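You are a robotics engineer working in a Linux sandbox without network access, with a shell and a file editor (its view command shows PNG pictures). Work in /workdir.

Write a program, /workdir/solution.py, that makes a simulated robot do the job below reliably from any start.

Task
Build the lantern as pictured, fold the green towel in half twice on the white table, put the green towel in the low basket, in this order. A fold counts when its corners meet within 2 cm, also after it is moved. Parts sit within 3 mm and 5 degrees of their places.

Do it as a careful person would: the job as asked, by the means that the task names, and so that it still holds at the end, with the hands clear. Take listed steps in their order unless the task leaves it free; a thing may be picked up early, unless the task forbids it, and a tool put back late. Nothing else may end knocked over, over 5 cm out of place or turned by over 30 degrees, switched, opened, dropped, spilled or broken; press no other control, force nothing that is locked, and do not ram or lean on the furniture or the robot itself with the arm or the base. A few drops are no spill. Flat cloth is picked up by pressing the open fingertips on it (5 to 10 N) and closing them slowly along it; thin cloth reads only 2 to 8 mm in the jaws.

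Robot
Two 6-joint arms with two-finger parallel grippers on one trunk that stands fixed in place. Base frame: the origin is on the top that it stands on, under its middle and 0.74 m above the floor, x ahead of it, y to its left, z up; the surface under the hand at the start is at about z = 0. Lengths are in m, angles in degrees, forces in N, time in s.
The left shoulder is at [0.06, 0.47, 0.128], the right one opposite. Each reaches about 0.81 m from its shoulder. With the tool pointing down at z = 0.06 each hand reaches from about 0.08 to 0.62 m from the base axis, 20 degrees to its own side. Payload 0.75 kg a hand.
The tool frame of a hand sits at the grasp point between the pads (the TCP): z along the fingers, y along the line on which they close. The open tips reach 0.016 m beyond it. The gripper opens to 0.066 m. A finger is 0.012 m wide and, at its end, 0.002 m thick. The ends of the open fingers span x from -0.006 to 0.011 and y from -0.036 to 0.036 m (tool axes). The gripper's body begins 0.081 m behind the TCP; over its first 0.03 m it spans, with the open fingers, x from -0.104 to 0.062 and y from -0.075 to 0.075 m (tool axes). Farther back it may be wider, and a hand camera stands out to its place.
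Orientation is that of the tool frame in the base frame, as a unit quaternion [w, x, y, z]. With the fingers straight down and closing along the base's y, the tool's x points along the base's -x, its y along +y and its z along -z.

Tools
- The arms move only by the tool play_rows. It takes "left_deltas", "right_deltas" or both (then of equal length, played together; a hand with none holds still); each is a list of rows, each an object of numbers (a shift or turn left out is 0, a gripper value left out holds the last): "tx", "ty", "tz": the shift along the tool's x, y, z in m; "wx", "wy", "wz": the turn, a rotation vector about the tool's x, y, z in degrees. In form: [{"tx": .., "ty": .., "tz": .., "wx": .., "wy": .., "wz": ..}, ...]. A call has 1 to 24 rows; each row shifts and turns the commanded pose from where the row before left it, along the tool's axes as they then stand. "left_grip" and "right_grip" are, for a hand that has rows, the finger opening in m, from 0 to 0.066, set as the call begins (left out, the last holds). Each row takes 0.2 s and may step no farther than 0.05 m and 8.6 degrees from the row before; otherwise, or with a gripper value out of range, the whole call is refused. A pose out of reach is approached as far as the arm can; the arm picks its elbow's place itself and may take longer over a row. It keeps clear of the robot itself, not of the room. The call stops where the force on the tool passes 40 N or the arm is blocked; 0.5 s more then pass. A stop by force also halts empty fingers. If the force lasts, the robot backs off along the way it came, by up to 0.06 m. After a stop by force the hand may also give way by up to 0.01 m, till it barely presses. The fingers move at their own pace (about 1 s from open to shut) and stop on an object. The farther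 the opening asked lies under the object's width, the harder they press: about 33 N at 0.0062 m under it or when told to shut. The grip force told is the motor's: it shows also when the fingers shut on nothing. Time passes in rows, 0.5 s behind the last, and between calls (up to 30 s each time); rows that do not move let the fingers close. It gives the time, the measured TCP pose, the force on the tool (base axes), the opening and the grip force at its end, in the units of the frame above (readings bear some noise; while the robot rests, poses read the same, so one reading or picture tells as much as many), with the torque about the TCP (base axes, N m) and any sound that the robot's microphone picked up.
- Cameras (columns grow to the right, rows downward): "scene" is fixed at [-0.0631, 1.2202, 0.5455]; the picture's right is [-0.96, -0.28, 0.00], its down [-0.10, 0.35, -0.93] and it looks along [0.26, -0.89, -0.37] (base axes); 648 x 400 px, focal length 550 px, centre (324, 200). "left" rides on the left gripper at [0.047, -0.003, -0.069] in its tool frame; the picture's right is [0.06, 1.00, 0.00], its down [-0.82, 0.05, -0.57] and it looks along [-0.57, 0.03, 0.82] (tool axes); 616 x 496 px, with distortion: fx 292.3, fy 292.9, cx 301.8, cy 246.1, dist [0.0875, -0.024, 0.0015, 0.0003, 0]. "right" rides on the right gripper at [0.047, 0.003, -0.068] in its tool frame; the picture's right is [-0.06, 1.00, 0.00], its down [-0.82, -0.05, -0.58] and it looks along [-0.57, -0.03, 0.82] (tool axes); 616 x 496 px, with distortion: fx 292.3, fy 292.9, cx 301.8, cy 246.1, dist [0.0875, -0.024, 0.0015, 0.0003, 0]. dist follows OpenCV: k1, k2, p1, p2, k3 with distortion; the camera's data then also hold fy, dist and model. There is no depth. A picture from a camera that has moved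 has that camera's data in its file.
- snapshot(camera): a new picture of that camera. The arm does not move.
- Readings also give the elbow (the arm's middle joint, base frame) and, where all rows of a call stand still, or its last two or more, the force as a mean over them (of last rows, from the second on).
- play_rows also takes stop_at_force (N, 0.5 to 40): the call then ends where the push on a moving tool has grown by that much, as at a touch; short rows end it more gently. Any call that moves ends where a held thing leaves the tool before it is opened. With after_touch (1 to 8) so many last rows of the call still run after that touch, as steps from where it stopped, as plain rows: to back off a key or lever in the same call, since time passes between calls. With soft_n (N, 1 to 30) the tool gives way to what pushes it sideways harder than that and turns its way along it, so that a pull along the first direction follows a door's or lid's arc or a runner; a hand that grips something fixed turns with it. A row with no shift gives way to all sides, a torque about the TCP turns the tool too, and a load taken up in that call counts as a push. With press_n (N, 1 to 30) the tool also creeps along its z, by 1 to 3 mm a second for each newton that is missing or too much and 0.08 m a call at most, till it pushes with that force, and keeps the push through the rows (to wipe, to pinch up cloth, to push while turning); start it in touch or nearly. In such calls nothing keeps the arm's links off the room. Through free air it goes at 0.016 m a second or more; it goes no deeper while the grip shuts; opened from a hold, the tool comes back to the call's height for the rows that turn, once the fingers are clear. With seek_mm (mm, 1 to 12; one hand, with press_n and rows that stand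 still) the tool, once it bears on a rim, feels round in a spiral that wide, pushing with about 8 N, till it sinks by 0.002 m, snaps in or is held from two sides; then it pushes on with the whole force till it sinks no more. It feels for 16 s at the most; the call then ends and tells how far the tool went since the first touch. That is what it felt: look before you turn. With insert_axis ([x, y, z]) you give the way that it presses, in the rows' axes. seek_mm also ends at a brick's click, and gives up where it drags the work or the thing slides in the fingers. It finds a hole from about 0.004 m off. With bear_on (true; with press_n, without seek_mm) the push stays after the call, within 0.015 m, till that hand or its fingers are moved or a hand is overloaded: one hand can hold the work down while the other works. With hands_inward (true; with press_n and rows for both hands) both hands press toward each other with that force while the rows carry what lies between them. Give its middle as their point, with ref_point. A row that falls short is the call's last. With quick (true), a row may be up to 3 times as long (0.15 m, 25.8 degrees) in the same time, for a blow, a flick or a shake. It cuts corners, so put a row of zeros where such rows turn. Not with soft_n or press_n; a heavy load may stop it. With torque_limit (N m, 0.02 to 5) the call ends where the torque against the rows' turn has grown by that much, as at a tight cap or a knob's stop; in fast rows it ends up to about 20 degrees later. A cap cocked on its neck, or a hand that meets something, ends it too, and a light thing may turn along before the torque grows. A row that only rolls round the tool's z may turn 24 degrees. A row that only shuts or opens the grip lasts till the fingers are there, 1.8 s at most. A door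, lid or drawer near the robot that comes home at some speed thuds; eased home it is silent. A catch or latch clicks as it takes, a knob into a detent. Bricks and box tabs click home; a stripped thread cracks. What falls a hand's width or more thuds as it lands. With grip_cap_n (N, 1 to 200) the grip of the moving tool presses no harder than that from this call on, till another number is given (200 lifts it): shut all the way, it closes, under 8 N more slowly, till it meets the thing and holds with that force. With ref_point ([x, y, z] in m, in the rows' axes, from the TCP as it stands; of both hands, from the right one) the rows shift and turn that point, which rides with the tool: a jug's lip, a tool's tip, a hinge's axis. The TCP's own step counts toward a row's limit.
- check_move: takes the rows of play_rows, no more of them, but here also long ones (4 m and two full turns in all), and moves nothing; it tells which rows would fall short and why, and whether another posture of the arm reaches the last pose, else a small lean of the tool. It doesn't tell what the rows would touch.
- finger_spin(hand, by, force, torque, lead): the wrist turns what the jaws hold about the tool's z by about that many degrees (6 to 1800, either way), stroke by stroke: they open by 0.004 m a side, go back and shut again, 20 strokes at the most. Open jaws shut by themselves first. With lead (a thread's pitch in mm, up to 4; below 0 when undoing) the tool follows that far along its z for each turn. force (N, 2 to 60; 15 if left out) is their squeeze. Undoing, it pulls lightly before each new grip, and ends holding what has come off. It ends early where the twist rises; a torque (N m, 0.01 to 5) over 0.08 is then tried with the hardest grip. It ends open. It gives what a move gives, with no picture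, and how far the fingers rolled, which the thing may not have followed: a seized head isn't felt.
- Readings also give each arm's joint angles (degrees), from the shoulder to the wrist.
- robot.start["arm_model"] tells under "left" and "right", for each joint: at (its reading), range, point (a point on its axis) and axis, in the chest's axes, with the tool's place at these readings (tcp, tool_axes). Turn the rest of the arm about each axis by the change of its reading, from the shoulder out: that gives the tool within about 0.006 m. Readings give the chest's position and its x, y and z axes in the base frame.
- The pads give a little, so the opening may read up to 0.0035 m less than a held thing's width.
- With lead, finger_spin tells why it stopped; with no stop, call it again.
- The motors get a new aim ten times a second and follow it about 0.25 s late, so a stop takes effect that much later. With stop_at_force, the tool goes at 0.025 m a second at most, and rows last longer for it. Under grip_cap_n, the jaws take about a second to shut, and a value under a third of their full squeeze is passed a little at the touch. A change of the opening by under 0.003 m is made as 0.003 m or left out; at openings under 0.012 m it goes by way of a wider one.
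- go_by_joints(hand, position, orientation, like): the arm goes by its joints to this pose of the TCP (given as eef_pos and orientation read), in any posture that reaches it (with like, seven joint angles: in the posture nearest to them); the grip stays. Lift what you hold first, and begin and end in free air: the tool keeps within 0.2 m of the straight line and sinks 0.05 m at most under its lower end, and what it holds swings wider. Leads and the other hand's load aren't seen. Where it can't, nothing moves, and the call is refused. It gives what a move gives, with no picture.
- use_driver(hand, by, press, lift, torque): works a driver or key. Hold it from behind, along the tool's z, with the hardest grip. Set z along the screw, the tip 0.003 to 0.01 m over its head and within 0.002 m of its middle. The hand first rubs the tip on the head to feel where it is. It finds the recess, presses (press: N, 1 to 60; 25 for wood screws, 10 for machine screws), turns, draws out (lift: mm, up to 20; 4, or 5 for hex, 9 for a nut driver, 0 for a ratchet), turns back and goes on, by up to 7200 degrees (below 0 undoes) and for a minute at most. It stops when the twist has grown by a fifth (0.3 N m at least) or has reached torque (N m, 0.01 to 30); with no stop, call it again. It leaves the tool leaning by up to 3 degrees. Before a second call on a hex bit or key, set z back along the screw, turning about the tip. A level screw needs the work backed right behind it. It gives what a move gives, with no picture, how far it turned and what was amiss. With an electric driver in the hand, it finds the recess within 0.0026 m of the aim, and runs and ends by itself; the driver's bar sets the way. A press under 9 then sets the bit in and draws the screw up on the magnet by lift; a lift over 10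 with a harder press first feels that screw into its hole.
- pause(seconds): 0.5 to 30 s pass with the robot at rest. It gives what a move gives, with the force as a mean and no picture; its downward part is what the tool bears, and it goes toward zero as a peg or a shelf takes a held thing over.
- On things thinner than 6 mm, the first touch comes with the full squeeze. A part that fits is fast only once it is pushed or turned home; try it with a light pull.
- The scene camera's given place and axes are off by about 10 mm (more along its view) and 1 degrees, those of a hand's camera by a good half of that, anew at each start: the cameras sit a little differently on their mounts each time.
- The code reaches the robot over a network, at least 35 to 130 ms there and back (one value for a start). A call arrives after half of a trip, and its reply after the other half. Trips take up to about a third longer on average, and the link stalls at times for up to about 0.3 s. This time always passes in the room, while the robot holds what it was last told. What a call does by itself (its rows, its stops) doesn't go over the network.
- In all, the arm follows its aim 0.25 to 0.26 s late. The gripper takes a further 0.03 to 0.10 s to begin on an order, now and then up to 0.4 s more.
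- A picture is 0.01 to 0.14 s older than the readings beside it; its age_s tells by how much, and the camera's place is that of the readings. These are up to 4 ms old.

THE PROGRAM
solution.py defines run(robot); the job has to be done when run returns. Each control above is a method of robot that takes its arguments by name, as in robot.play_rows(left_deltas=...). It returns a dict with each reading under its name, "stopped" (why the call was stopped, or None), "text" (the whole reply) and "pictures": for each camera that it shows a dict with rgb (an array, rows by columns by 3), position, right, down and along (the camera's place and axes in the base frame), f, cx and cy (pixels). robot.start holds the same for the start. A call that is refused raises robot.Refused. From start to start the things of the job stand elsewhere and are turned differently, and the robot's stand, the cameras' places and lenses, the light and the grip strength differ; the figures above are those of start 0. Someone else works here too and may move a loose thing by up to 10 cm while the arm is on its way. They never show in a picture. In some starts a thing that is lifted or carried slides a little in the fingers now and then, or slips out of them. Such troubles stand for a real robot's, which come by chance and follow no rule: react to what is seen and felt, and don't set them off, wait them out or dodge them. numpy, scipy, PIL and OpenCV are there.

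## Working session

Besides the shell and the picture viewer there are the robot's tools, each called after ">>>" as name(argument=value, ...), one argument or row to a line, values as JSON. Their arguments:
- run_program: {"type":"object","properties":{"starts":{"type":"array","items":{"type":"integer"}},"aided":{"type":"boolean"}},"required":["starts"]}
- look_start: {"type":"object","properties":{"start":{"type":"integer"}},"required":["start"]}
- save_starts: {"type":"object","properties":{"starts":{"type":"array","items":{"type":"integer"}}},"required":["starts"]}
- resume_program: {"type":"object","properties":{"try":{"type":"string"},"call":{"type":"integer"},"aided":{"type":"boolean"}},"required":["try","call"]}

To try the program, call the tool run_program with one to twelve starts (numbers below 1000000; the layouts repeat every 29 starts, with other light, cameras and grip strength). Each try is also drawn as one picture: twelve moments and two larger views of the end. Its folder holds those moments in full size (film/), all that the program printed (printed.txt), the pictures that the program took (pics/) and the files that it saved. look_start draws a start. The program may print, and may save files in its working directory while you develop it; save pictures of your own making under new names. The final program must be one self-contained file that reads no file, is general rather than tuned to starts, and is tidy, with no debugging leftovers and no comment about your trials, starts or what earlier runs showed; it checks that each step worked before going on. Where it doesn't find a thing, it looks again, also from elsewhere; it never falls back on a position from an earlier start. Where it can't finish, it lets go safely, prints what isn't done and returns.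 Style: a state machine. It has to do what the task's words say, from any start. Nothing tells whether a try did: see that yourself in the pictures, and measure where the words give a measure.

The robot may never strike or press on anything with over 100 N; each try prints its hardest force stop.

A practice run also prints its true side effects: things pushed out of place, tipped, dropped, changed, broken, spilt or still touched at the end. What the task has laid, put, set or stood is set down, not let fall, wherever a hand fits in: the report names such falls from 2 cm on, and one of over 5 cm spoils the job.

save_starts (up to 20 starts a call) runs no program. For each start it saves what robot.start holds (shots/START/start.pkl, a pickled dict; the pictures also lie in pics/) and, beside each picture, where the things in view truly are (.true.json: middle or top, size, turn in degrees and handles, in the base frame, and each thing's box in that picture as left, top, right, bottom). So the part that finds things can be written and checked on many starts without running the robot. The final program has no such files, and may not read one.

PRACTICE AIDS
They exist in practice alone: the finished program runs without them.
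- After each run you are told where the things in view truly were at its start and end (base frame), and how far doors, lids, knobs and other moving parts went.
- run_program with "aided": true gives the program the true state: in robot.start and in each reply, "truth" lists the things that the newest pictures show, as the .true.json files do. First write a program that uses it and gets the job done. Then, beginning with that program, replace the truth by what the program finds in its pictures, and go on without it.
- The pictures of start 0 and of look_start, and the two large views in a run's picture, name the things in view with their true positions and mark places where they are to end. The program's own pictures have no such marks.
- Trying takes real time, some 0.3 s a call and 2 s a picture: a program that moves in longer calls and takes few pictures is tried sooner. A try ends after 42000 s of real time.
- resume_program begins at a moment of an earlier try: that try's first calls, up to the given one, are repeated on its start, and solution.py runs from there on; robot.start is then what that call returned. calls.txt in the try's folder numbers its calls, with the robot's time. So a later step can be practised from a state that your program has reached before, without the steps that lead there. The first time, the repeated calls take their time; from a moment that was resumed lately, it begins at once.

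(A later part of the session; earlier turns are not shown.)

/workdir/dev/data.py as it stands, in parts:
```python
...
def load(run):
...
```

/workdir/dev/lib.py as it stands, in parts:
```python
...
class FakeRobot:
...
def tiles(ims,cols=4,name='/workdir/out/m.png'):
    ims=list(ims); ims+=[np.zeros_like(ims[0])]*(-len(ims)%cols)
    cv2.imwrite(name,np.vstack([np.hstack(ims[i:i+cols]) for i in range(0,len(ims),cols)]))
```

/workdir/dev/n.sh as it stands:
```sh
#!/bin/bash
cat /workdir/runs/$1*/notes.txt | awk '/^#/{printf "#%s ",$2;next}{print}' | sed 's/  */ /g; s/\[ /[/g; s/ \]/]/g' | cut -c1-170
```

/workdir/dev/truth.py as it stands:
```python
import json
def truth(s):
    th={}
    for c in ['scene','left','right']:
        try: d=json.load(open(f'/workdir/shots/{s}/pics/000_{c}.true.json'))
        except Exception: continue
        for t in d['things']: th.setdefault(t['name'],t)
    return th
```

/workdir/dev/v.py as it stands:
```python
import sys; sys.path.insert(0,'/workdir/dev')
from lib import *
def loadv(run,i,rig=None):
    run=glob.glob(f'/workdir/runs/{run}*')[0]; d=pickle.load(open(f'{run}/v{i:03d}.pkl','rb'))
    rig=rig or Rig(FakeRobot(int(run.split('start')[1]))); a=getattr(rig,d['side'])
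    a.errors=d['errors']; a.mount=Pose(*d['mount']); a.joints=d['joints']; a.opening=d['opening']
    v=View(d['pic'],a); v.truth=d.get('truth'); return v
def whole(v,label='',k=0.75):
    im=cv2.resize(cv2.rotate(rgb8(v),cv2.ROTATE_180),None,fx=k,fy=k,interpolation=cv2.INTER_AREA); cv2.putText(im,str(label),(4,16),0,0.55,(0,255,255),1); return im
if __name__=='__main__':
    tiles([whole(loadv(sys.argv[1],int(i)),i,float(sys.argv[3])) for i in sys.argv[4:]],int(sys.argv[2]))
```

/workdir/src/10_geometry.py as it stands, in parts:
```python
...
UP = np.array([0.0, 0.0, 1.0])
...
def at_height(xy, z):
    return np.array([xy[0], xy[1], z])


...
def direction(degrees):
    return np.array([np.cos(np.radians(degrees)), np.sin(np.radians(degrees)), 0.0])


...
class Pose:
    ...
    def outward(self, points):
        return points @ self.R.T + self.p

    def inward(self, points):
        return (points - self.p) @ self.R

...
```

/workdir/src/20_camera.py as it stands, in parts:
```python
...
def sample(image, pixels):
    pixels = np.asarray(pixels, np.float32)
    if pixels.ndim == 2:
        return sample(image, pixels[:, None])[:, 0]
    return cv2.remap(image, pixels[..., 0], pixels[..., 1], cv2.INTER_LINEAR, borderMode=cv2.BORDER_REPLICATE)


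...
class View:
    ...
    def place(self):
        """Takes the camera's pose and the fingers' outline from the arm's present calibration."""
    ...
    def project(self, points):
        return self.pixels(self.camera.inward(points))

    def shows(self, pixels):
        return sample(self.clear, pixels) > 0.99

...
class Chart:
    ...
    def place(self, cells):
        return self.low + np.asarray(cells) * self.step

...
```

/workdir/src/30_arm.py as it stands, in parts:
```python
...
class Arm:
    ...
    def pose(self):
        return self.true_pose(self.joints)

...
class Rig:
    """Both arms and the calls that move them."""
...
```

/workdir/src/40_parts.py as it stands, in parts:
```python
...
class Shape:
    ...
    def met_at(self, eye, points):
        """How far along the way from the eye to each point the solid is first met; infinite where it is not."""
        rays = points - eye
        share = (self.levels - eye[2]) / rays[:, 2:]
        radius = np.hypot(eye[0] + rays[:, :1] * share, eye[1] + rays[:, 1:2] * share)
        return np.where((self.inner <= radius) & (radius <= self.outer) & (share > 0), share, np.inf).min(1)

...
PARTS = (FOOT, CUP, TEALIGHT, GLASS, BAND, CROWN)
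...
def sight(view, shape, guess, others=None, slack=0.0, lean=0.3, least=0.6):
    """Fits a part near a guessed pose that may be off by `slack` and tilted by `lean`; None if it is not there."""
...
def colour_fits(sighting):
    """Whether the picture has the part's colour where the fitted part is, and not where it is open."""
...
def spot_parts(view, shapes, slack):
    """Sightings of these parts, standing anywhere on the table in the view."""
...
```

>>> run_program(
  starts=[100,101,102,103],
)

```text
start 100: the program ran to its end; ended at 246 s after 152 calls; force stops 0; side effects: none; picture: runs/028_start100/film.png
truly, at the start (base frame, m): lantern foot middle [0.314, 0.181, 0.015], turned -98.0 degrees; lantern cup middle [0.3, 0.396, 0.007], turned 127.0 degrees; lantern tealight middle [0.38, 0.299, 0.009], turned 3.0 degrees; lantern glass middle [0.47, 0.228, 0.035], turned -88.0 degrees; lantern band middle [0.474, 0.323, 0.008], turned -30.0 degrees; lantern crown middle [0.202, 0.253, 0.013], turned -41.0 degrees; green towel middle [0.387, -0.113, 0.004], its own corners [[0.254, -0.347, 0.003], [0.395, -0.222, 0.008], [0.505, 0.129, 0.003], [0.418, -0.054, 0.008]], 81% lying open; white table top [0.35, -0.1, 0.0], turned -90.0 degrees; low basket top [0.399, -0.453, 0.004], turned -90.0 degrees; leaflet middle [0.648, -0.105, 0.133], turned -93.0 degrees; laundry powder box middle [0.7, 0.25, 0.118], turned -90.0 degrees; low basket middle [0.399, -0.453, 0.034], turned -90.0 degrees; parts bin middle [0.65, 0.46, 0.063], turned -90.0 degrees
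truly, at the end (base frame, m): lantern foot middle [0.404, 0.436, 0.015], turned -56.0 degrees; lantern glass middle [0.405, 0.436, 0.059], turned -62.0 degrees; lantern band middle [0.404, 0.436, 0.032], turned -27.0 degrees; lantern crown middle [0.406, 0.436, 0.1], turned 12.0 degrees; green towel middle [0.387, -0.113, 0.004], its own corners [[0.254, -0.347, 0.003], [0.395, -0.222, 0.008], [0.505, 0.129, 0.003], [0.418, -0.054, 0.008]], 81% lying open; white table top [0.35, -0.1, 0.0], turned -90.0 degrees; low basket top [0.399, -0.453, 0.004], turned -90.0 degrees; low basket middle [0.399, -0.453, 0.034], turned -90.0 degrees; parts bin middle [0.65, 0.46, 0.063], turned -90.0 degrees; laundry powder box middle [0.7, 0.25, 0.118], turned -90.0 degrees; parts bin middle [0.395, -0.66, 0.063], turned -90.0 degrees
truly, parts that move: washing machine start button slides from 0 (shut) to 2 (open) mm: -0 at the start, -0 to -0 on the way, -0 at the end

start 101: the program ran to its end; ended at 852 s after 594 calls; force stops 1, the hardest at 40 N; side effects: none; picture: runs/028_start101/film.png
truly, at the start (base frame, m): lantern foot middle [0.416, 0.208, 0.015], turned -89.0 degrees; lantern cup middle [0.208, 0.188, 0.007], turned -88.0 degrees; lantern tealight middle [0.214, 0.041, 0.009], turned 145.0 degrees; lantern glass middle [0.154, 0.304, 0.035], turned 5.0 degrees; lantern band middle [0.316, 0.342, 0.008], turned 150.0 degrees; lantern crown middle [0.524, 0.315, 0.013], turned 101.0 degrees; green towel middle [0.388, -0.112, 0.004], its own corners [[0.251, -0.344, 0.003], [0.394, -0.221, 0.008], [0.509, 0.128, 0.003], [0.42, -0.054, 0.008]], 81% lying open; white table top [0.35, -0.1, 0.0], turned -90.0 degrees;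 low basket top [0.405, -0.469, 0.004], turned -91.0 degrees; leaflet middle [0.654, -0.117, 0.133], turned -86.0 degrees; laundry powder box middle [0.7, 0.25, 0.118], turned -90.0 degrees; parts bin middle [0.65, 0.46, 0.063], turned -90.0 degrees; low basket middle [0.405, -0.469, 0.034], turned -91.0 degrees
truly, at the end (base frame, m): lantern foot middle [0.399, 0.438, 0.015], turned -47.0 degrees; lantern tealight middle [0.399, 0.438, 0.037], turned -146.0 degrees; lantern glass middle [0.398, 0.438, 0.059], turned 65.0 degrees; lantern band middle [0.399, 0.438, 0.032], turned 177.0 degrees; lantern crown middle [0.528, 0.309, 0.013], turned 101.0 degrees; green towel middle [0.388, -0.112, 0.004], its own corners [[0.251, -0.344, 0.003], [0.394, -0.221, 0.008], [0.509, 0.128, 0.003], [0.42, -0.054, 0.008]], 81% lying open; white table top [0.35, -0.1, 0.0], turned -90.0 degrees; low basket top [0.405, -0.469, 0.004], turned -91.0 degrees; low basket middle [0.405, -0.469, 0.034], turned -91.0 degrees; parts bin middle [0.65, 0.46, 0.063], turned -90.0 degrees; parts bin middle [0.395, -0.66, 0.063], turned -90.0 degrees; laundry powder box middle [0.7, 0.25, 0.118], turned -90.0 degrees
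truly, parts that move: washing machine start button slides from 0 (shut) to 2 (open) mm: -0 at the start, -0 to -0 on the way, -0 at the end
place_foot: the foot has been moved
fit_part: stopped in row 1 (left hand): the force on the tool passed its limit at 40 N (the readings are from after the stop)
fit_part: the foot has been moved
the crown does not sit in its place
the crown does not sit in its place
the crown does not sit in its place
the crown does not sit in its place
the crown does not sit in its place
the crown does not sit in its place
the crown does not sit in its place
pick_part: the crown has been moved
fit_part: the foot has been moved
the crown does not sit in its place
fit_part: the foot has been moved
the crown does not sit in its place
pick_part: the crown has been moved
fit_part: the foot has been moved
the crown does not sit in its place
fit_part: the foot has been moved
the crown does not sit in its place
pick_part: the crown has been moved
fit_part: the foot has been moved
the crown does not sit in its place
pick_part: the crown has been moved
fit_part: the foot has been moved

start 102: the program ran to its end; ended at 774 s after 484 calls; force stops 0; side effects: none; picture: runs/028_start102/film.png
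truly, at the start (base frame, m): lantern foot middle [0.107, 0.12, 0.015], turned 91.0 degrees; lantern cup middle [0.212, 0.229, 0.007], turned 178.0 degrees; lantern tealight middle [0.297, 0.203, 0.009], turned 147.0 degrees; lantern glass middle [0.401, 0.209, 0.035], turned 47.0 degrees; lantern band middle [0.451, 0.375, 0.008], turned 132.0 degrees; lantern crown middle [0.33, 0.401, 0.013], turned 67.0 degrees; green towel middle [0.371, -0.112, 0.004], its own corners [[0.237, -0.346, 0.003], [0.378, -0.221, 0.008], [0.489, 0.13, 0.003], [0.402, -0.053, 0.008]], 81% lying open; white table top [0.35, -0.1, 0.0], turned -90.0 degrees; low basket top [0.41, -0.461, 0.004], turned -89.0 degrees; leaflet middle [0.629, -0.094, 0.133], turned -90.0 degrees; laundry powder box middle [0.7, 0.25, 0.118], turned -90.0 degrees; low basket middle [0.41, -0.461, 0.034], turned -89.0 degrees; parts bin middle [0.65, 0.46, 0.063], turned -90.0 degrees
truly, at the end (base frame, m): lantern foot middle [0.107, 0.12, 0.015], turned 91.0 degrees; lantern cup middle [0.212, 0.229, 0.007], turned 178.0 degrees; lantern tealight middle [0.297, 0.203, 0.009], turned 147.0 degrees; lantern glass middle [0.401, 0.209, 0.035], turned 47.0 degrees; lantern band middle [0.451, 0.375, 0.008], turned 132.0 degrees; lantern crown middle [0.33, 0.401, 0.013], turned 67.0 degrees; green towel middle [0.371, -0.112, 0.004], its own corners [[0.237, -0.346, 0.003], [0.378, -0.221, 0.008], [0.489, 0.13, 0.003], [0.402, -0.053, 0.008]], 81% lying open; white table top [0.35, -0.1, 0.0], turned -90.0 degrees; low basket top [0.41, -0.461, 0.004], turned -89.0 degrees; low basket middle [0.41, -0.461, 0.034], turned -89.0 degrees; leaflet middle [0.629, -0.094, 0.133], turned -90.0 degrees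; parts bin middle [0.395, -0.66, 0.063], turned -90.0 degrees
truly, parts that move: washing machine start button slides from 0 (shut) to 2 (open) mm: -0 at the start, -0 to -0 on the way, -0 at the end
survey: some of the lantern's parts are not in sight
survey: some of the lantern's parts are not in sight
survey: some of the lantern's parts are not in sight
survey: some of the lantern's parts are not in sight
survey: some of the lantern's parts are not in sight
survey: some of the lantern's parts are not in sight
survey: some of the lantern's parts are not in sight
survey: some of the lantern's parts are not in sight
survey: some of the lantern's parts are not in sight
survey: some of the lantern's parts are not in sight
survey: some of the lantern's parts are not in sight

start 103: the program ran to its end; ended at 272 s after 157 calls; force stops 0; side effects: none; picture: runs/028_start103/film.png
truly, at the start (base frame, m): lantern foot middle [0.123, 0.089, 0.015], turned 93.0 degrees; lantern cup middle [0.277, 0.417, 0.007], turned -162.0 degrees; lantern tealight middle [0.242, 0.202, 0.009], turned -162.0 degrees; lantern glass middle [0.5, 0.201, 0.035], turned -82.0 degrees; lantern band middle [0.317, 0.298, 0.008], turned 112.0 degrees; lantern crown middle [0.159, 0.291, 0.013], turned -77.0 degrees; green towel middle [0.371, -0.112, 0.004], its own corners [[0.237, -0.346, 0.003], [0.378, -0.221, 0.008], [0.489, 0.13, 0.003], [0.402, -0.053, 0.008]], 81% lying open; white table top [0.35, -0.1, 0.0], turned -90.0 degrees; low basket top [0.363, -0.461, 0.004], turned -87.0 degrees; leaflet middle [0.627, -0.117, 0.133], turned -91.0 degrees; low basket middle [0.363, -0.461, 0.034], turned -87.0 degrees; laundry powder box middle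 [0.7, 0.25, 0.118], turned -90.0 degrees
truly, at the end (base frame, m): lantern foot middle [0.389, 0.397, 0.015], turned -178.0 degrees; lantern cup middle [0.389, 0.397, 0.031], turned -163.0 degrees; lantern tealight middle [0.39, 0.397, 0.037], turned -120.0 degrees; lantern glass middle [0.389, 0.398, 0.059], turned -53.0 degrees; lantern band middle [0.389, 0.399, 0.032], turned 144.0 degrees; lantern crown middle [0.39, 0.398, 0.1], turned -15.0 degrees; green towel middle [0.371, -0.112, 0.004], its own corners [[0.237, -0.346, 0.003], [0.378, -0.221, 0.008], [0.489, 0.13, 0.003], [0.402, -0.053, 0.008]], 81% lying open; white table top [0.35, -0.1, 0.0], turned -90.0 degrees; low basket top [0.363, -0.461, 0.004], turned -87.0 degrees; low basket middle [0.363, -0.461, 0.034], turned -87.0 degrees; parts bin middle [0.65, 0.46, 0.063], turned -90.0 degrees; laundry powder box middle [0.7, 0.25, 0.118], turned -90.0 degrees; parts bin middle [0.395, -0.66, 0.063], turned -90.0 degrees
truly, parts that move: washing machine start button slides from 0 (shut) to 2 (open) mm: -0 at the start, -0 to -0 on the way, -0 at the end
pick_part: the crown has been moved
```

```bash
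cd /workdir && dev/n.sh 028_start101 | sed -n '1,200p' | awk '/crown/{c=1} {if(c||NR<14)print}' | head -70 | cut -c1-140; echo ------; dev/n.sh 028_start103 | tail -42 | cut -c1-140
```

```text
== survey call 0 real 0
#0 #1 #2 #3 #4 #5 #6 #7 #8 #9 #10 #11 #12 #13 #14 #15 #16 #17 #18 #19 #20 #21 #22 #23 #24 #25 #26 == place_foot call 60 real 138
#27 #28 == put_back call 64 real 147
== place_foot call 67 real 151
#29 pick foot -45.1 0 [319.7 231.1 -0.1] [1.00 1.00]
#30 pick foot -45.1 0 [319.5 231. -0.3] [1.00 0.90]
gripped 53.3 [-0.2 -0.2 -0.8] [1.6 -0.9 6.]
#31 held [2.2 -0.2 40.1] [1.1 -1.1] [1.00 0.83] 53.3
#32 held [2.3 0.2 43.6] [0.5 0.1] [1.00 0.83] 53.0
#33 foot [390.4 438.1 -0.5] [1.00 1.00]
== pick_part call 81 real 176
#34 pick cup -62.0 0 [202.5 188.1 -0.3] [0.94 0.94]
#35 pick cup -62.0 0 [202.1 188.1 -0.3] [0.91 0.91]
#59 pick crown -2.3 25 [517.5 319. -1.3] [0.87 0.87]
#60 pick crown -2.3 25 [517.3 319.1 -1.] [0.78 0.78]
gripped 61.1 [0.7 0.8 0.4] [-1.1 0.4 4.4]
#61 held [9.4 0. 28.] [1.3 -0.2] [0.90 0.74] 60.8
== fit_part call 179 real 389
#62 held [9.5 0.1 27.9] [-0.1 0.4] [0.97 0.80] 60.8
#63 foot [392.3 438.9 -0.4] [1.00 0.34]
#64 held [9.5 0. 27.9] [0.4 -0.1] [0.97 0.80] 60.8
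#65 foot [392.2 438.8 -1.] [1.00 0.32]
#66 held [9.5 0.1 27.9] [0.2 -0.2] [0.94 0.78] 60.8
#67 foot [392. 438.7 -0.6] [1.00 0.32]
#68 foot [392. 439. -0.1] [1.00 0.62]
== put_back call 198 real 418
== check_part call 201 real 421
#69 foot [391.3 439.4 0.5] [0.98 0.62]
after [6.4 1.4 -18.5] 0.3 [0.92 0.57]
#70 foot [391.6 438.6 -0.3] [0.98 0.59]
after None None None
#71 foot [391.9 438.7 0.] [0.98 0.58]
after [4.5 2.8 -15.7] 0.1 [0.87 0.51]
== pick_part call 206 real 427
#72 pick crown -5.2 0 [394.5 438.4 71.9] [0.95 0.65]
#73 pick crown -5.2 0 [394.9 438.5 73.1] [1.00 0.64]
gripped 61.1 [0.2 0.5 0.4] [-3.5 -0.6 3.3]
#74 held [2.8 0.1 23.9] [0.1 -0.2] [0.78 0.62] 61.1
== fit_part call 215 real 444
#75 held [2.7 0.1 23.9] [0.3 0.2] [0.81 0.62] 61.1
foot [391.8 438.7 -0.3] [0.98 0.52]
glass [389.9 438.3 93.7] [0.82 0.27]
#76 held [2.7 0. 23.8] [0.2 -0.1] [0.82 0.62] 61.1
foot [392. 438.6 -0.4] [1.00 0.53]
glass [391.1 438.3 93.6] [0.79 0.28]
peck [0.3 -0.1 -4.3] [0.2 -0.5 1.9]
down [0. -0.1 -4.] [-0.2 0. 1.8] 61.1
== check_part call 223 real 460
#77 foot [391.8 438.9 -0.1] [1.00 0.53]
after [-1.2 -0. -12.5] 5.2 [0.75 0.43]
#78 foot [392.1 438.9 -0.2] [1.00 0.59]
after None None None
#79 foot [392.1 438.9 0.1] [1.00 0.59]
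after None None None
#80 foot [391.7 438.8 -0.4] [0.98 0.59]
after None None None
== pick_part call 230 real 470
#81 pick crown -2.1 0 [392.9 438.9 72.1] [0.76 0.64]
#82 pick crown -2.1 0 [392.7 438.8 73.3] [0.84 0.68]
gripped 61.2 [1.3 -0.1 -0.8] [3.4 -0.9 7.9]
#83 held [3.5 0.1 22.8] [-0.2 -0.1] [0.81 0.61] 61.2
== fit_part call 238 real 485
#84 held [3.5 0.1 22.8] [-0. 0.2] [0.81 0.61] 61.2
foot [391.1 439.1 -0.2] [0.98 0.50]
glass [390.6 438.3 93.8] [0.83 0.29]
#85 held [3.5 0. 22.7] [-0.1 0.2] [0.84 0.61] 61.2
foot [390.9 438.7 -0.2] [0.98 0.51]
glass [391.8 438.7 93.8] [0.81 0.30]
peck [-0.3 0.1 -5.1] [0.8 -0.3 1.6]
down [0.2 0.1 -4.] [0.9 -0.9 1.9] 61.2
------
#38 foot [388.8 398.4 -0.2] [1.00 0.55]
after [2. 1.2 -0.9] 1.7 [0.93 0.77]
#39 foot [389. 398.8 -0.6] [1.00 0.61]
band 21.019762 26.459206
noband False
== pick_part call 111 real 243
#40 pick band -45.1 -10 [318.1 298.2 -1.] [0.73 0.73]
#41 pick band -45.1 -10 [318.2 298.2 -1.1] [0.76 0.76]
gripped 65.0 [1.1 -1.9 0.3] [-4.7 3.2 1.9]
#42 held [-16.1 0.1 16.7] [0.1 0.3] [0.96 0.85] 65.0
== fit_part call 119 real 260
#43 held [-16.2 0.1 16.7] [0. 0.4] [0.92 0.76] 65.0
foot [388.5 398.4 -0.2] [0.98 0.50]
glass [389. 398.5 93.8] [0.97 0.44]
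#44 held [-16.1 0.1 16.7] [0.2 -0.] [0.99 0.82] 65.0
foot [388.6 398.6 -0.2] [0.96 0.49]
glass [389.2 398.6 93.8] [1.00 0.40]
peck [-0.1 0.7 -4.5] [0.3 -0.5 2.3]
down [0.9 0.9 -1.1] [-1.3 -0.6 10.2] 65.0
== check_part call 128 real 289
#45 foot [389. 398.7 -0.1] [0.97 0.60]
band 6.171266 23.071686
== pick_part call 130 real 292
#46 pick crown -58.7 0 [153.9 278.5 -0.] [0.85 0.85]
#47 #48 == put_back call 136 real 303
== pick_part call 139 real 307
#49 pick crown -76.7 0 [131.4 241. 0.] [0.83 0.83]
#50 pick crown -76.7 0 [131.2 240.6 -0.1] [0.80 0.80]
gripped 63.2 [0.8 0.6 -0.] [0. -1.6 9.7]
#51 held [2.1 0. 24.1] [0.2 -0.] [0.94 0.77] 63.2
== fit_part call 148 real 323
#52 held [2.1 0. 24.1] [0.8 0.5] [0.86 0.64] 63.2
foot [388.3 398.3 -0.4] [0.98 0.52]
glass [388.3 398.9 93.6] [0.62 0.11]
#53 held [2.1 0. 24.1] [0.6 0.1] [0.96 0.71] 63.2
foot [388.7 398.5 -0.1] [0.98 0.51]
peck [0.5 -0.2 -5.7] [0.4 0.9 1.1]
down [1.7 0.3 -1.3] [-1.2 -0.6 11.1] 63.2
== check_part call 156 real 345
#54 foot [388.5 398.7 -0.4] [1.00 0.50]
after [1.7 0.3 -0.8] 0.4 [0.88 0.74]
== end None call 157 real 345
```

```bash
cd /workdir && dev/n.sh 028_start101 | sed -n '13,75p' | cut -c1-140 | grep -v "^foot\|^glass"; python3 dev/v.py 028_start101 4 0.55 61 62 63 66 67 68 69 71 72 75 77 78
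```

```text
#35 pick cup -62.0 0 [202.1 188.1 -0.3] [0.91 0.91]
gripped 43.8 [0.8 -0.9 0.4] [0.6 -1.5 9.4]
#36 held [3.3 -0. 23.5] [-0.1 0.4] [1.00 0.78] 43.8
== fit_part call 91 real 193
#37 held [3.3 -0. 23.4] [0.8 0.9] [0.99 0.77] 43.8
#38 held [3.2 0.1 23.6] [0. 0.7] [0.88 0.68] 43.8
peck [-0.2 0.3 -5.4] [1.1 -0.4 3.1]
down [0.6 0.7 -1.3] [-1.3 -0.1 14.8] 43.8
STOPPED 98 stopped in row 1 (left hand): the force on the tool passed its limit at 40 N (the readings are from after the stop); the commande
== put_back call 98 real 207
== check_part call 101 real 212
#39 foot [390.4 438.6 -0.5] [1.00 1.00]
after [0.3 0.7 -0.8] 0.9 [1.00 0.66]
== pick_part call 102 real 212
#40 pick tealight -65.9 0 [210.1 40.3 0.4] [1.00 1.00]
#41 pick tealight -65.9 0 [209.8 40.3 0.8] [1.00 1.00]
gripped 35.6 [0.5 -0.1 -1.3] [-1. 1.6 4.]
#42 held [2.2 0. 26.1] [0.1 0.1] [1.00 0.69] 35.6
== fit_part call 113 real 233
#43 held [2. -0.2 25.7] [-0.3 1.8] [0.95 0.66] 35.6
#44 held [1.8 -0.3 25.8] [-0.2 0.5] [0.94 0.64] 35.6
peck [-0.2 -0.1 -5.7] [0.5 0.1 2.5]
down [0.3 -0.2 -0.9] [-2.3 0. 15.] 35.6
== check_part call 121 real 257
#45 foot [390.8 438.4 -0.7] [1.00 1.00]
after [0.4 0.2 0.6] 0.5 [1.00 1.00]
== pick_part call 122 real 258
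#46 pick glass -63.9 0 [147.8 303.2 0.] [1.00 1.00]
#47 pick glass -63.9 0 [147.8 303. -0.2] [1.00 0.96]
gripped 61.2 [0.3 0.1 0.6] [-1.8 4.3 8.]
#48 held [2.8 -0.3 66.6] [0.1 0.1] [1.00 0.85] 61.2
== fit_part call 134 real 281
#49 held [2.2 -0.5 67.4] [0.5 0.8] [0.75 0.64] 61.0
#50 held [2.4 -0.2 67.4] [0.3 0.1] [0.85 0.72] 61.0
peck [0.3 -0.1 -5.] [1.2 0.4 2.7]
down [1.3 0.2 -0.8] [-1.6 0.6 9.5] 61.0
== check_part call 142 real 301
#51 foot [390.8 438.5 -0.2] [1.00 0.57]
after [2.2 -0. -0.8] 1.0 [0.96 0.80]
#52 foot [390.3 438.6 -0.8] [1.00 0.62]
band 23.357971 28.19439
noband False
== pick_part call 145 real 304
#53 pick band -34.7 -10 [308.7 343.5 -0.6] [0.77 0.77]
#54 pick band -34.7 -10 [308. 343.3 -0.7] [0.77 0.77]
gripped 65.0 [0.6 -1.1 -0.3] [-4.7 3.2 -0.6]
#55 held [-17.2 0.3 16.3] [-0.4 0.2] [0.99 0.87] 65.0
== fit_part call 154 real 321
#56 held [-17.3 0.3 16.3] [0. 0.4] [0.95 0.79] 65.0
#57 held [-17.2 0.3 16.3] [0.1 0.2] [0.96 0.81] 65.0
peck [0.9 1.4 -5.] [0.5 -0.6 2.5]
down [0.5 -0.1 -1.4] [-1.2 0.6 9.9] 63.7
== check_part call 165 real 366
```

View /workdir/out/m.png

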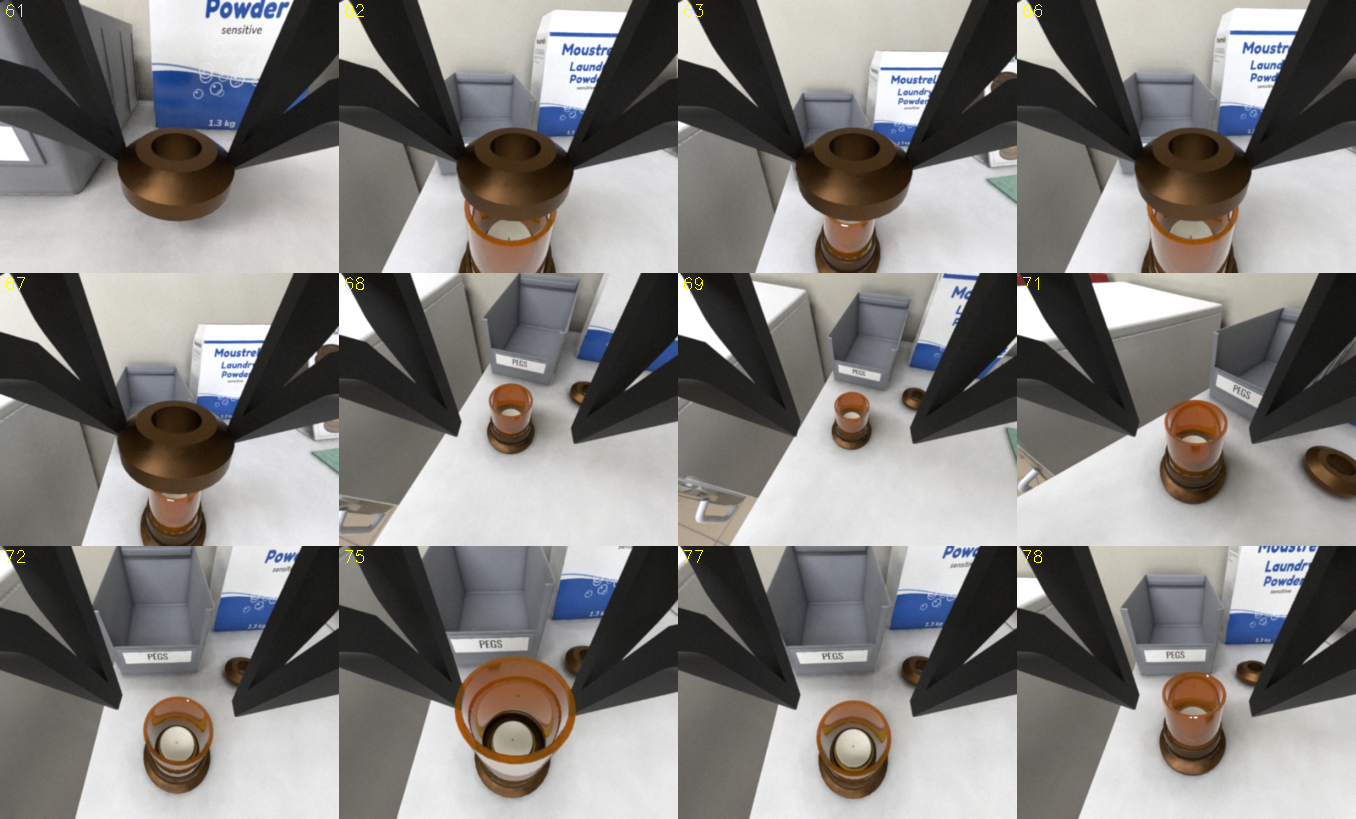

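```bash
cd /workdir && cat > dev/t_survey.py <<'EOF'
import sys; sys.path.insert(0,'/workdir/dev')
from v import *
run=sys.argv[1]; n=int(sys.argv[2]); rig=Rig(FakeRobot(int(run.split('start')[1])))
e=pickle.load(open(f'/workdir/runs/{run}/v{n:03d}.pkl','rb'))
vs=[loadv(run,i,rig) for i in range(int(sys.argv[3]),int(sys.argv[4]))]
rig.left.errors=e['errors']; rig.left.mount=Pose(*e['mount']); print(e['errors'])
for i,v in enumerate(vs):
    v.place(); print(i,[(s.shape.name,(s.pose.p*1e3).round().astype(int).tolist(),round(s.match,2),round(s.extent,2)) for s in spot_parts(v,PARTS,0.015)])
tiles([whole(v,i,0.5) for i,v in enumerate(vs[:12])],4)
EOF
python3 dev/t_survey.py 028_start102 15 0 12 | sed 's/np.float64//g'
```

```text
[-0.    0.35 -0.53 -2.52 -0.3   1.97  0.74 -0.09  0.08  0.14  0.05  0.02]
0 [('band', [454, 368, -1], (0.9), (0.9)), ('glass', [401, 202, -1], (0.9), (0.9)), ('tealight', [298, 197, -4], (1.0), (1.0))]
1 [('glass', [402, 203, -1], (0.79), (0.67)), ('foot', [107, 118, -2], (1.0), (0.71)), ('tealight', [299, 198, -2], (1.0), (1.0))]
2 [('foot', [107, 118, -3], (1.0), (1.0))]
3 [('glass', [402, 201, -2], (0.95), (0.95)), ('foot', [106, 116, -4], (1.0), (0.67)), ('tealight', [298, 198, 0], (1.0), (1.0))]
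4 [('crown', [333, 396, 0], (0.93), (0.69))]
5 [('band', [454, 367, -1], (0.94), (0.94))]
6 [('band', [453, 367, 0], (0.91), (0.91)), ('glass', [401, 200, -1], (0.84), (0.84)), ('crown', [333, 395, 0], (0.83), (0.83))]
7 [('glass', [400, 202, -1], (0.81), (0.81)), ('foot', [103, 118, -3], (1.0), (1.0))]
8 [('glass', [402, 203, -2], (0.82), (0.82)), ('tealight', [297, 198, 0], (1.0), (1.0))]
9 [('glass', [402, 202, -1], (0.91), (0.91)), ('tealight', [298, 198, -1], (1.0), (1.0))]
10 [('band', [454, 368, 0], (0.95), (0.66))]
11 [('band', [454, 367, -1], (0.87), (0.57))]
```

View /workdir/out/m.png

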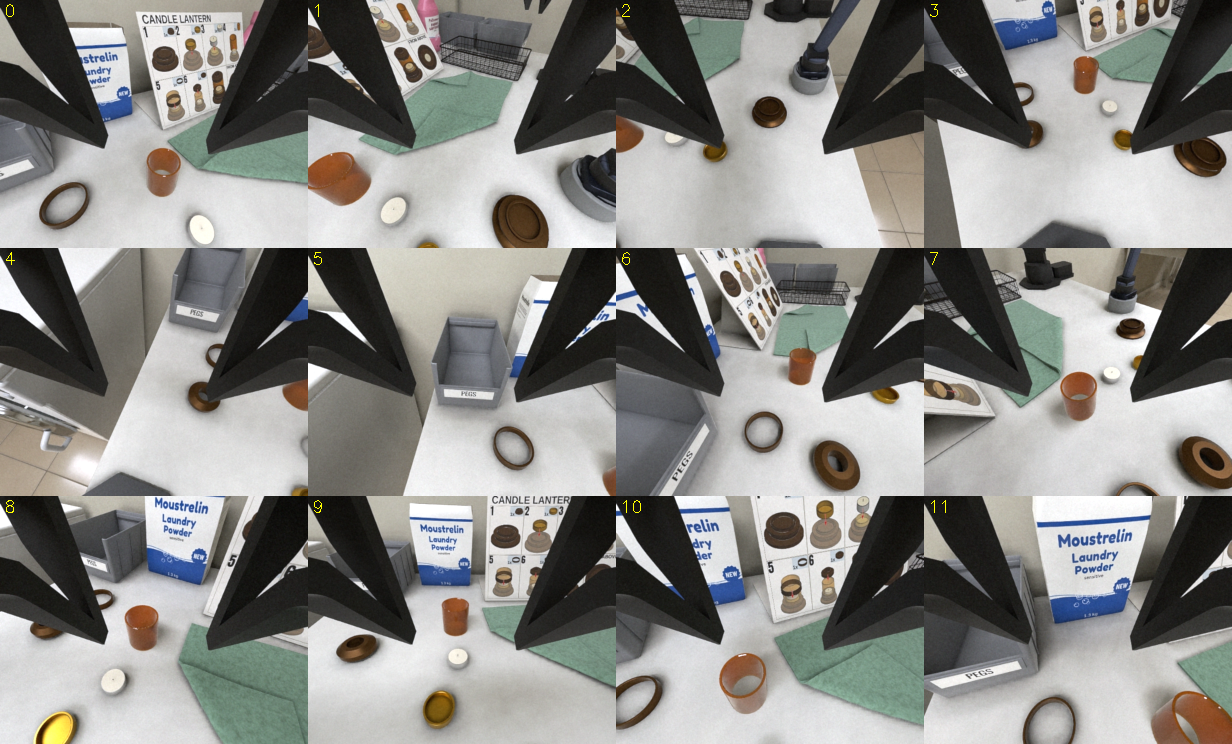

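```bash
cd /workdir && cat > dev/t_col.py <<'EOF'
import sys; sys.path.insert(0,'/workdir/dev')
from v import *
from truth import truth
for run in sys.argv[1:]:
    n=int(run.split('start')[1]); rig=Rig(FakeRobot(n)); th=truth(n%29)
    e=[pickle.load(open(f'/workdir/runs/{run}/v{i:03d}.pkl','rb')) for i in range(10,21)]; e=[x for x in e if x['side']=='left'][-1]
    vs=[loadv(run,i,rig) for i in range(10)]
    rig.left.errors=e['errors']; rig.left.mount=Pose(*e['mount'])
    for v in vs: v.place()
    for sh in PARTS:
        if 'lantern '+sh.name not in th: continue
        out=[]
        for v in vs:
            s=sight(v,sh,Pose(at_height(th['lantern '+sh.name]['centre'],0)),slack=0.015,least=0.72)
            if not s or s.extent<0.45: continue
            points=np.array([direction(a)*k*sh.radius+UP*sh.height*0.8 for k in np.linspace(0.1,0.95,12) for a in range(0,360,20)])
            px=v.project(s.pose.outward(points)); ok=v.shows(px); solid=np.isfinite(sh.met_at(s.pose.inward(v.camera.p),points))[ok]; L=sample(v.light,px)[ok]
            r,g,b=np.median(L[solid],axis=0); out.append('%.2f/%.1f/%.1f%s'%(g,r/g,g/b,'' if colour_fits(s) else '!'))
        print(n,sh.name,*out)
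EOF
python3 dev/t_col.py 028_start100 028_start101 028_start102 028_start103 022_start42
```

```text
100 foot 0.02/2.4/4.9 0.02/2.4/4.7 0.01/2.6/6.6 0.03/2.3/3.7 0.03/2.3/4.2 0.02/2.4/4.6
100 cup 0.14/2.0/31.9! 0.12/2.1/39.8! 0.54/1.7/9.4 0.12/2.1/21.5! 0.14/2.1/25.2!
100 tealight 1.07/1.0/1.1 1.04/1.1/1.1 0.90/1.1/1.1 1.20/1.0/1.1 1.15/1.0/1.1
100 glass 0.09/3.1/3.9 0.11/3.6/4.6 0.08/3.7/4.8 0.10/3.7/4.4 0.19/1.7/1.4! 0.09/3.9/4.5 0.09/3.4/3.5
100 band 0.04/1.8/1.9 0.03/1.6/1.9 0.04/1.8/2.5 0.04/1.8/1.9 0.03/1.9/2.3 0.04/1.6/2.1
100 crown 0.02/2.2/3.4 0.06/1.9/2.6
101 foot 0.02/2.5/5.5 0.03/2.3/4.2 0.02/2.3/4.3 0.02/2.4/4.9 0.03/2.2/3.6 0.03/2.3/4.3 0.02/2.2/3.3
101 cup 0.16/1.9/17.5 0.06/2.3/90.3! 0.09/2.2/25.2! 0.10/2.0/38.7!
101 tealight 0.98/1.1/1.1 0.82/1.1/1.2 1.27/1.0/1.1! 0.83/1.1/1.2!
101 glass 0.25/1.2/1.2! 0.27/1.4/1.2!
101 band 0.04/1.9/2.3 0.04/1.6/1.8 0.04/1.8/2.0 0.04/1.9/2.2 0.03/1.9/1.8 0.02/2.3/3.0 0.04/2.0/2.2
101 crown 0.04/2.1/3.4 0.02/2.0/3.0 0.02/2.2/3.2 0.02/2.2/3.7 0.02/2.1/3.8 0.03/2.0/2.6
102 foot 0.04/2.3/4.0 0.01/2.7/6.7 0.01/2.7/6.7 0.02/2.3/3.6
102 cup 0.07/2.2/61.8! 0.07/2.3/79.2! 0.08/2.3/67.0! 0.12/2.0/43.3!
102 tealight 1.25/1.0/1.1 1.02/1.0/1.1 0.91/1.1/1.1 1.28/1.0/1.1! 1.04/1.1/1.1 1.12/1.1/1.1
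102 glass 0.10/2.9/3.0 0.09/3.6/4.7 0.09/3.8/4.9 0.08/3.5/4.0 0.09/3.5/3.0 0.09/4.0/4.6 0.10/3.7/4.2
102 band 0.04/1.9/2.6 0.04/2.0/2.8 0.04/1.9/2.4 0.05/1.9/2.2
102 crown 0.02/2.3/4.1 0.04/2.1/3.0
103 foot 0.03/2.4/4.2 0.01/2.6/6.5 0.02/2.4/4.0
103 tealight 1.00/1.0/1.1 1.01/1.1/1.1 1.31/1.0/1.1! 1.16/1.0/1.1 0.77/1.1/1.2
103 glass 0.09/3.3/4.7 0.09/3.5/3.7 0.10/3.8/4.5 0.09/3.8/4.4 0.11/2.8/2.3 0.09/3.8/4.7 0.09/3.2/3.1
103 band 0.04/1.8/2.1 0.04/1.7/2.0 0.04/2.0/2.2 0.04/1.7/2.1 0.07/1.8/2.1 0.03/2.1/2.7 0.05/1.7/2.0
103 crown 0.02/2.2/3.5 0.04/2.1/2.5
42 foot 0.02/2.5/5.1 0.02/2.5/5.9 0.02/2.5/5.7 0.02/2.4/4.9 0.03/2.4/3.8 0.03/2.4/4.7 0.02/2.4/5.1
42 cup 0.14/2.0/26.7! 0.12/2.0/29.2! 0.52/1.7/11.2 0.54/1.7/9.9 0.11/2.1/25.6! 0.13/2.1/32.4!
42 tealight 1.03/1.0/1.1 0.92/1.1/1.1 0.89/1.1/1.1 1.20/1.1/1.1 1.14/1.0/1.1
42 glass 0.08/3.4/5.9 0.09/4.0/6.4 0.09/3.6/4.3 0.10/3.6/4.4 0.19/1.5/1.4! 0.08/4.1/5.4 0.10/3.4/3.7
42 band 0.04/1.7/2.0 0.05/1.5/1.7 0.05/1.8/2.3 0.05/1.7/1.8 0.04/1.6/1.7 0.04/1.7/1.6
42 crown 0.02/2.1/3.2 0.02/2.3/4.0
```

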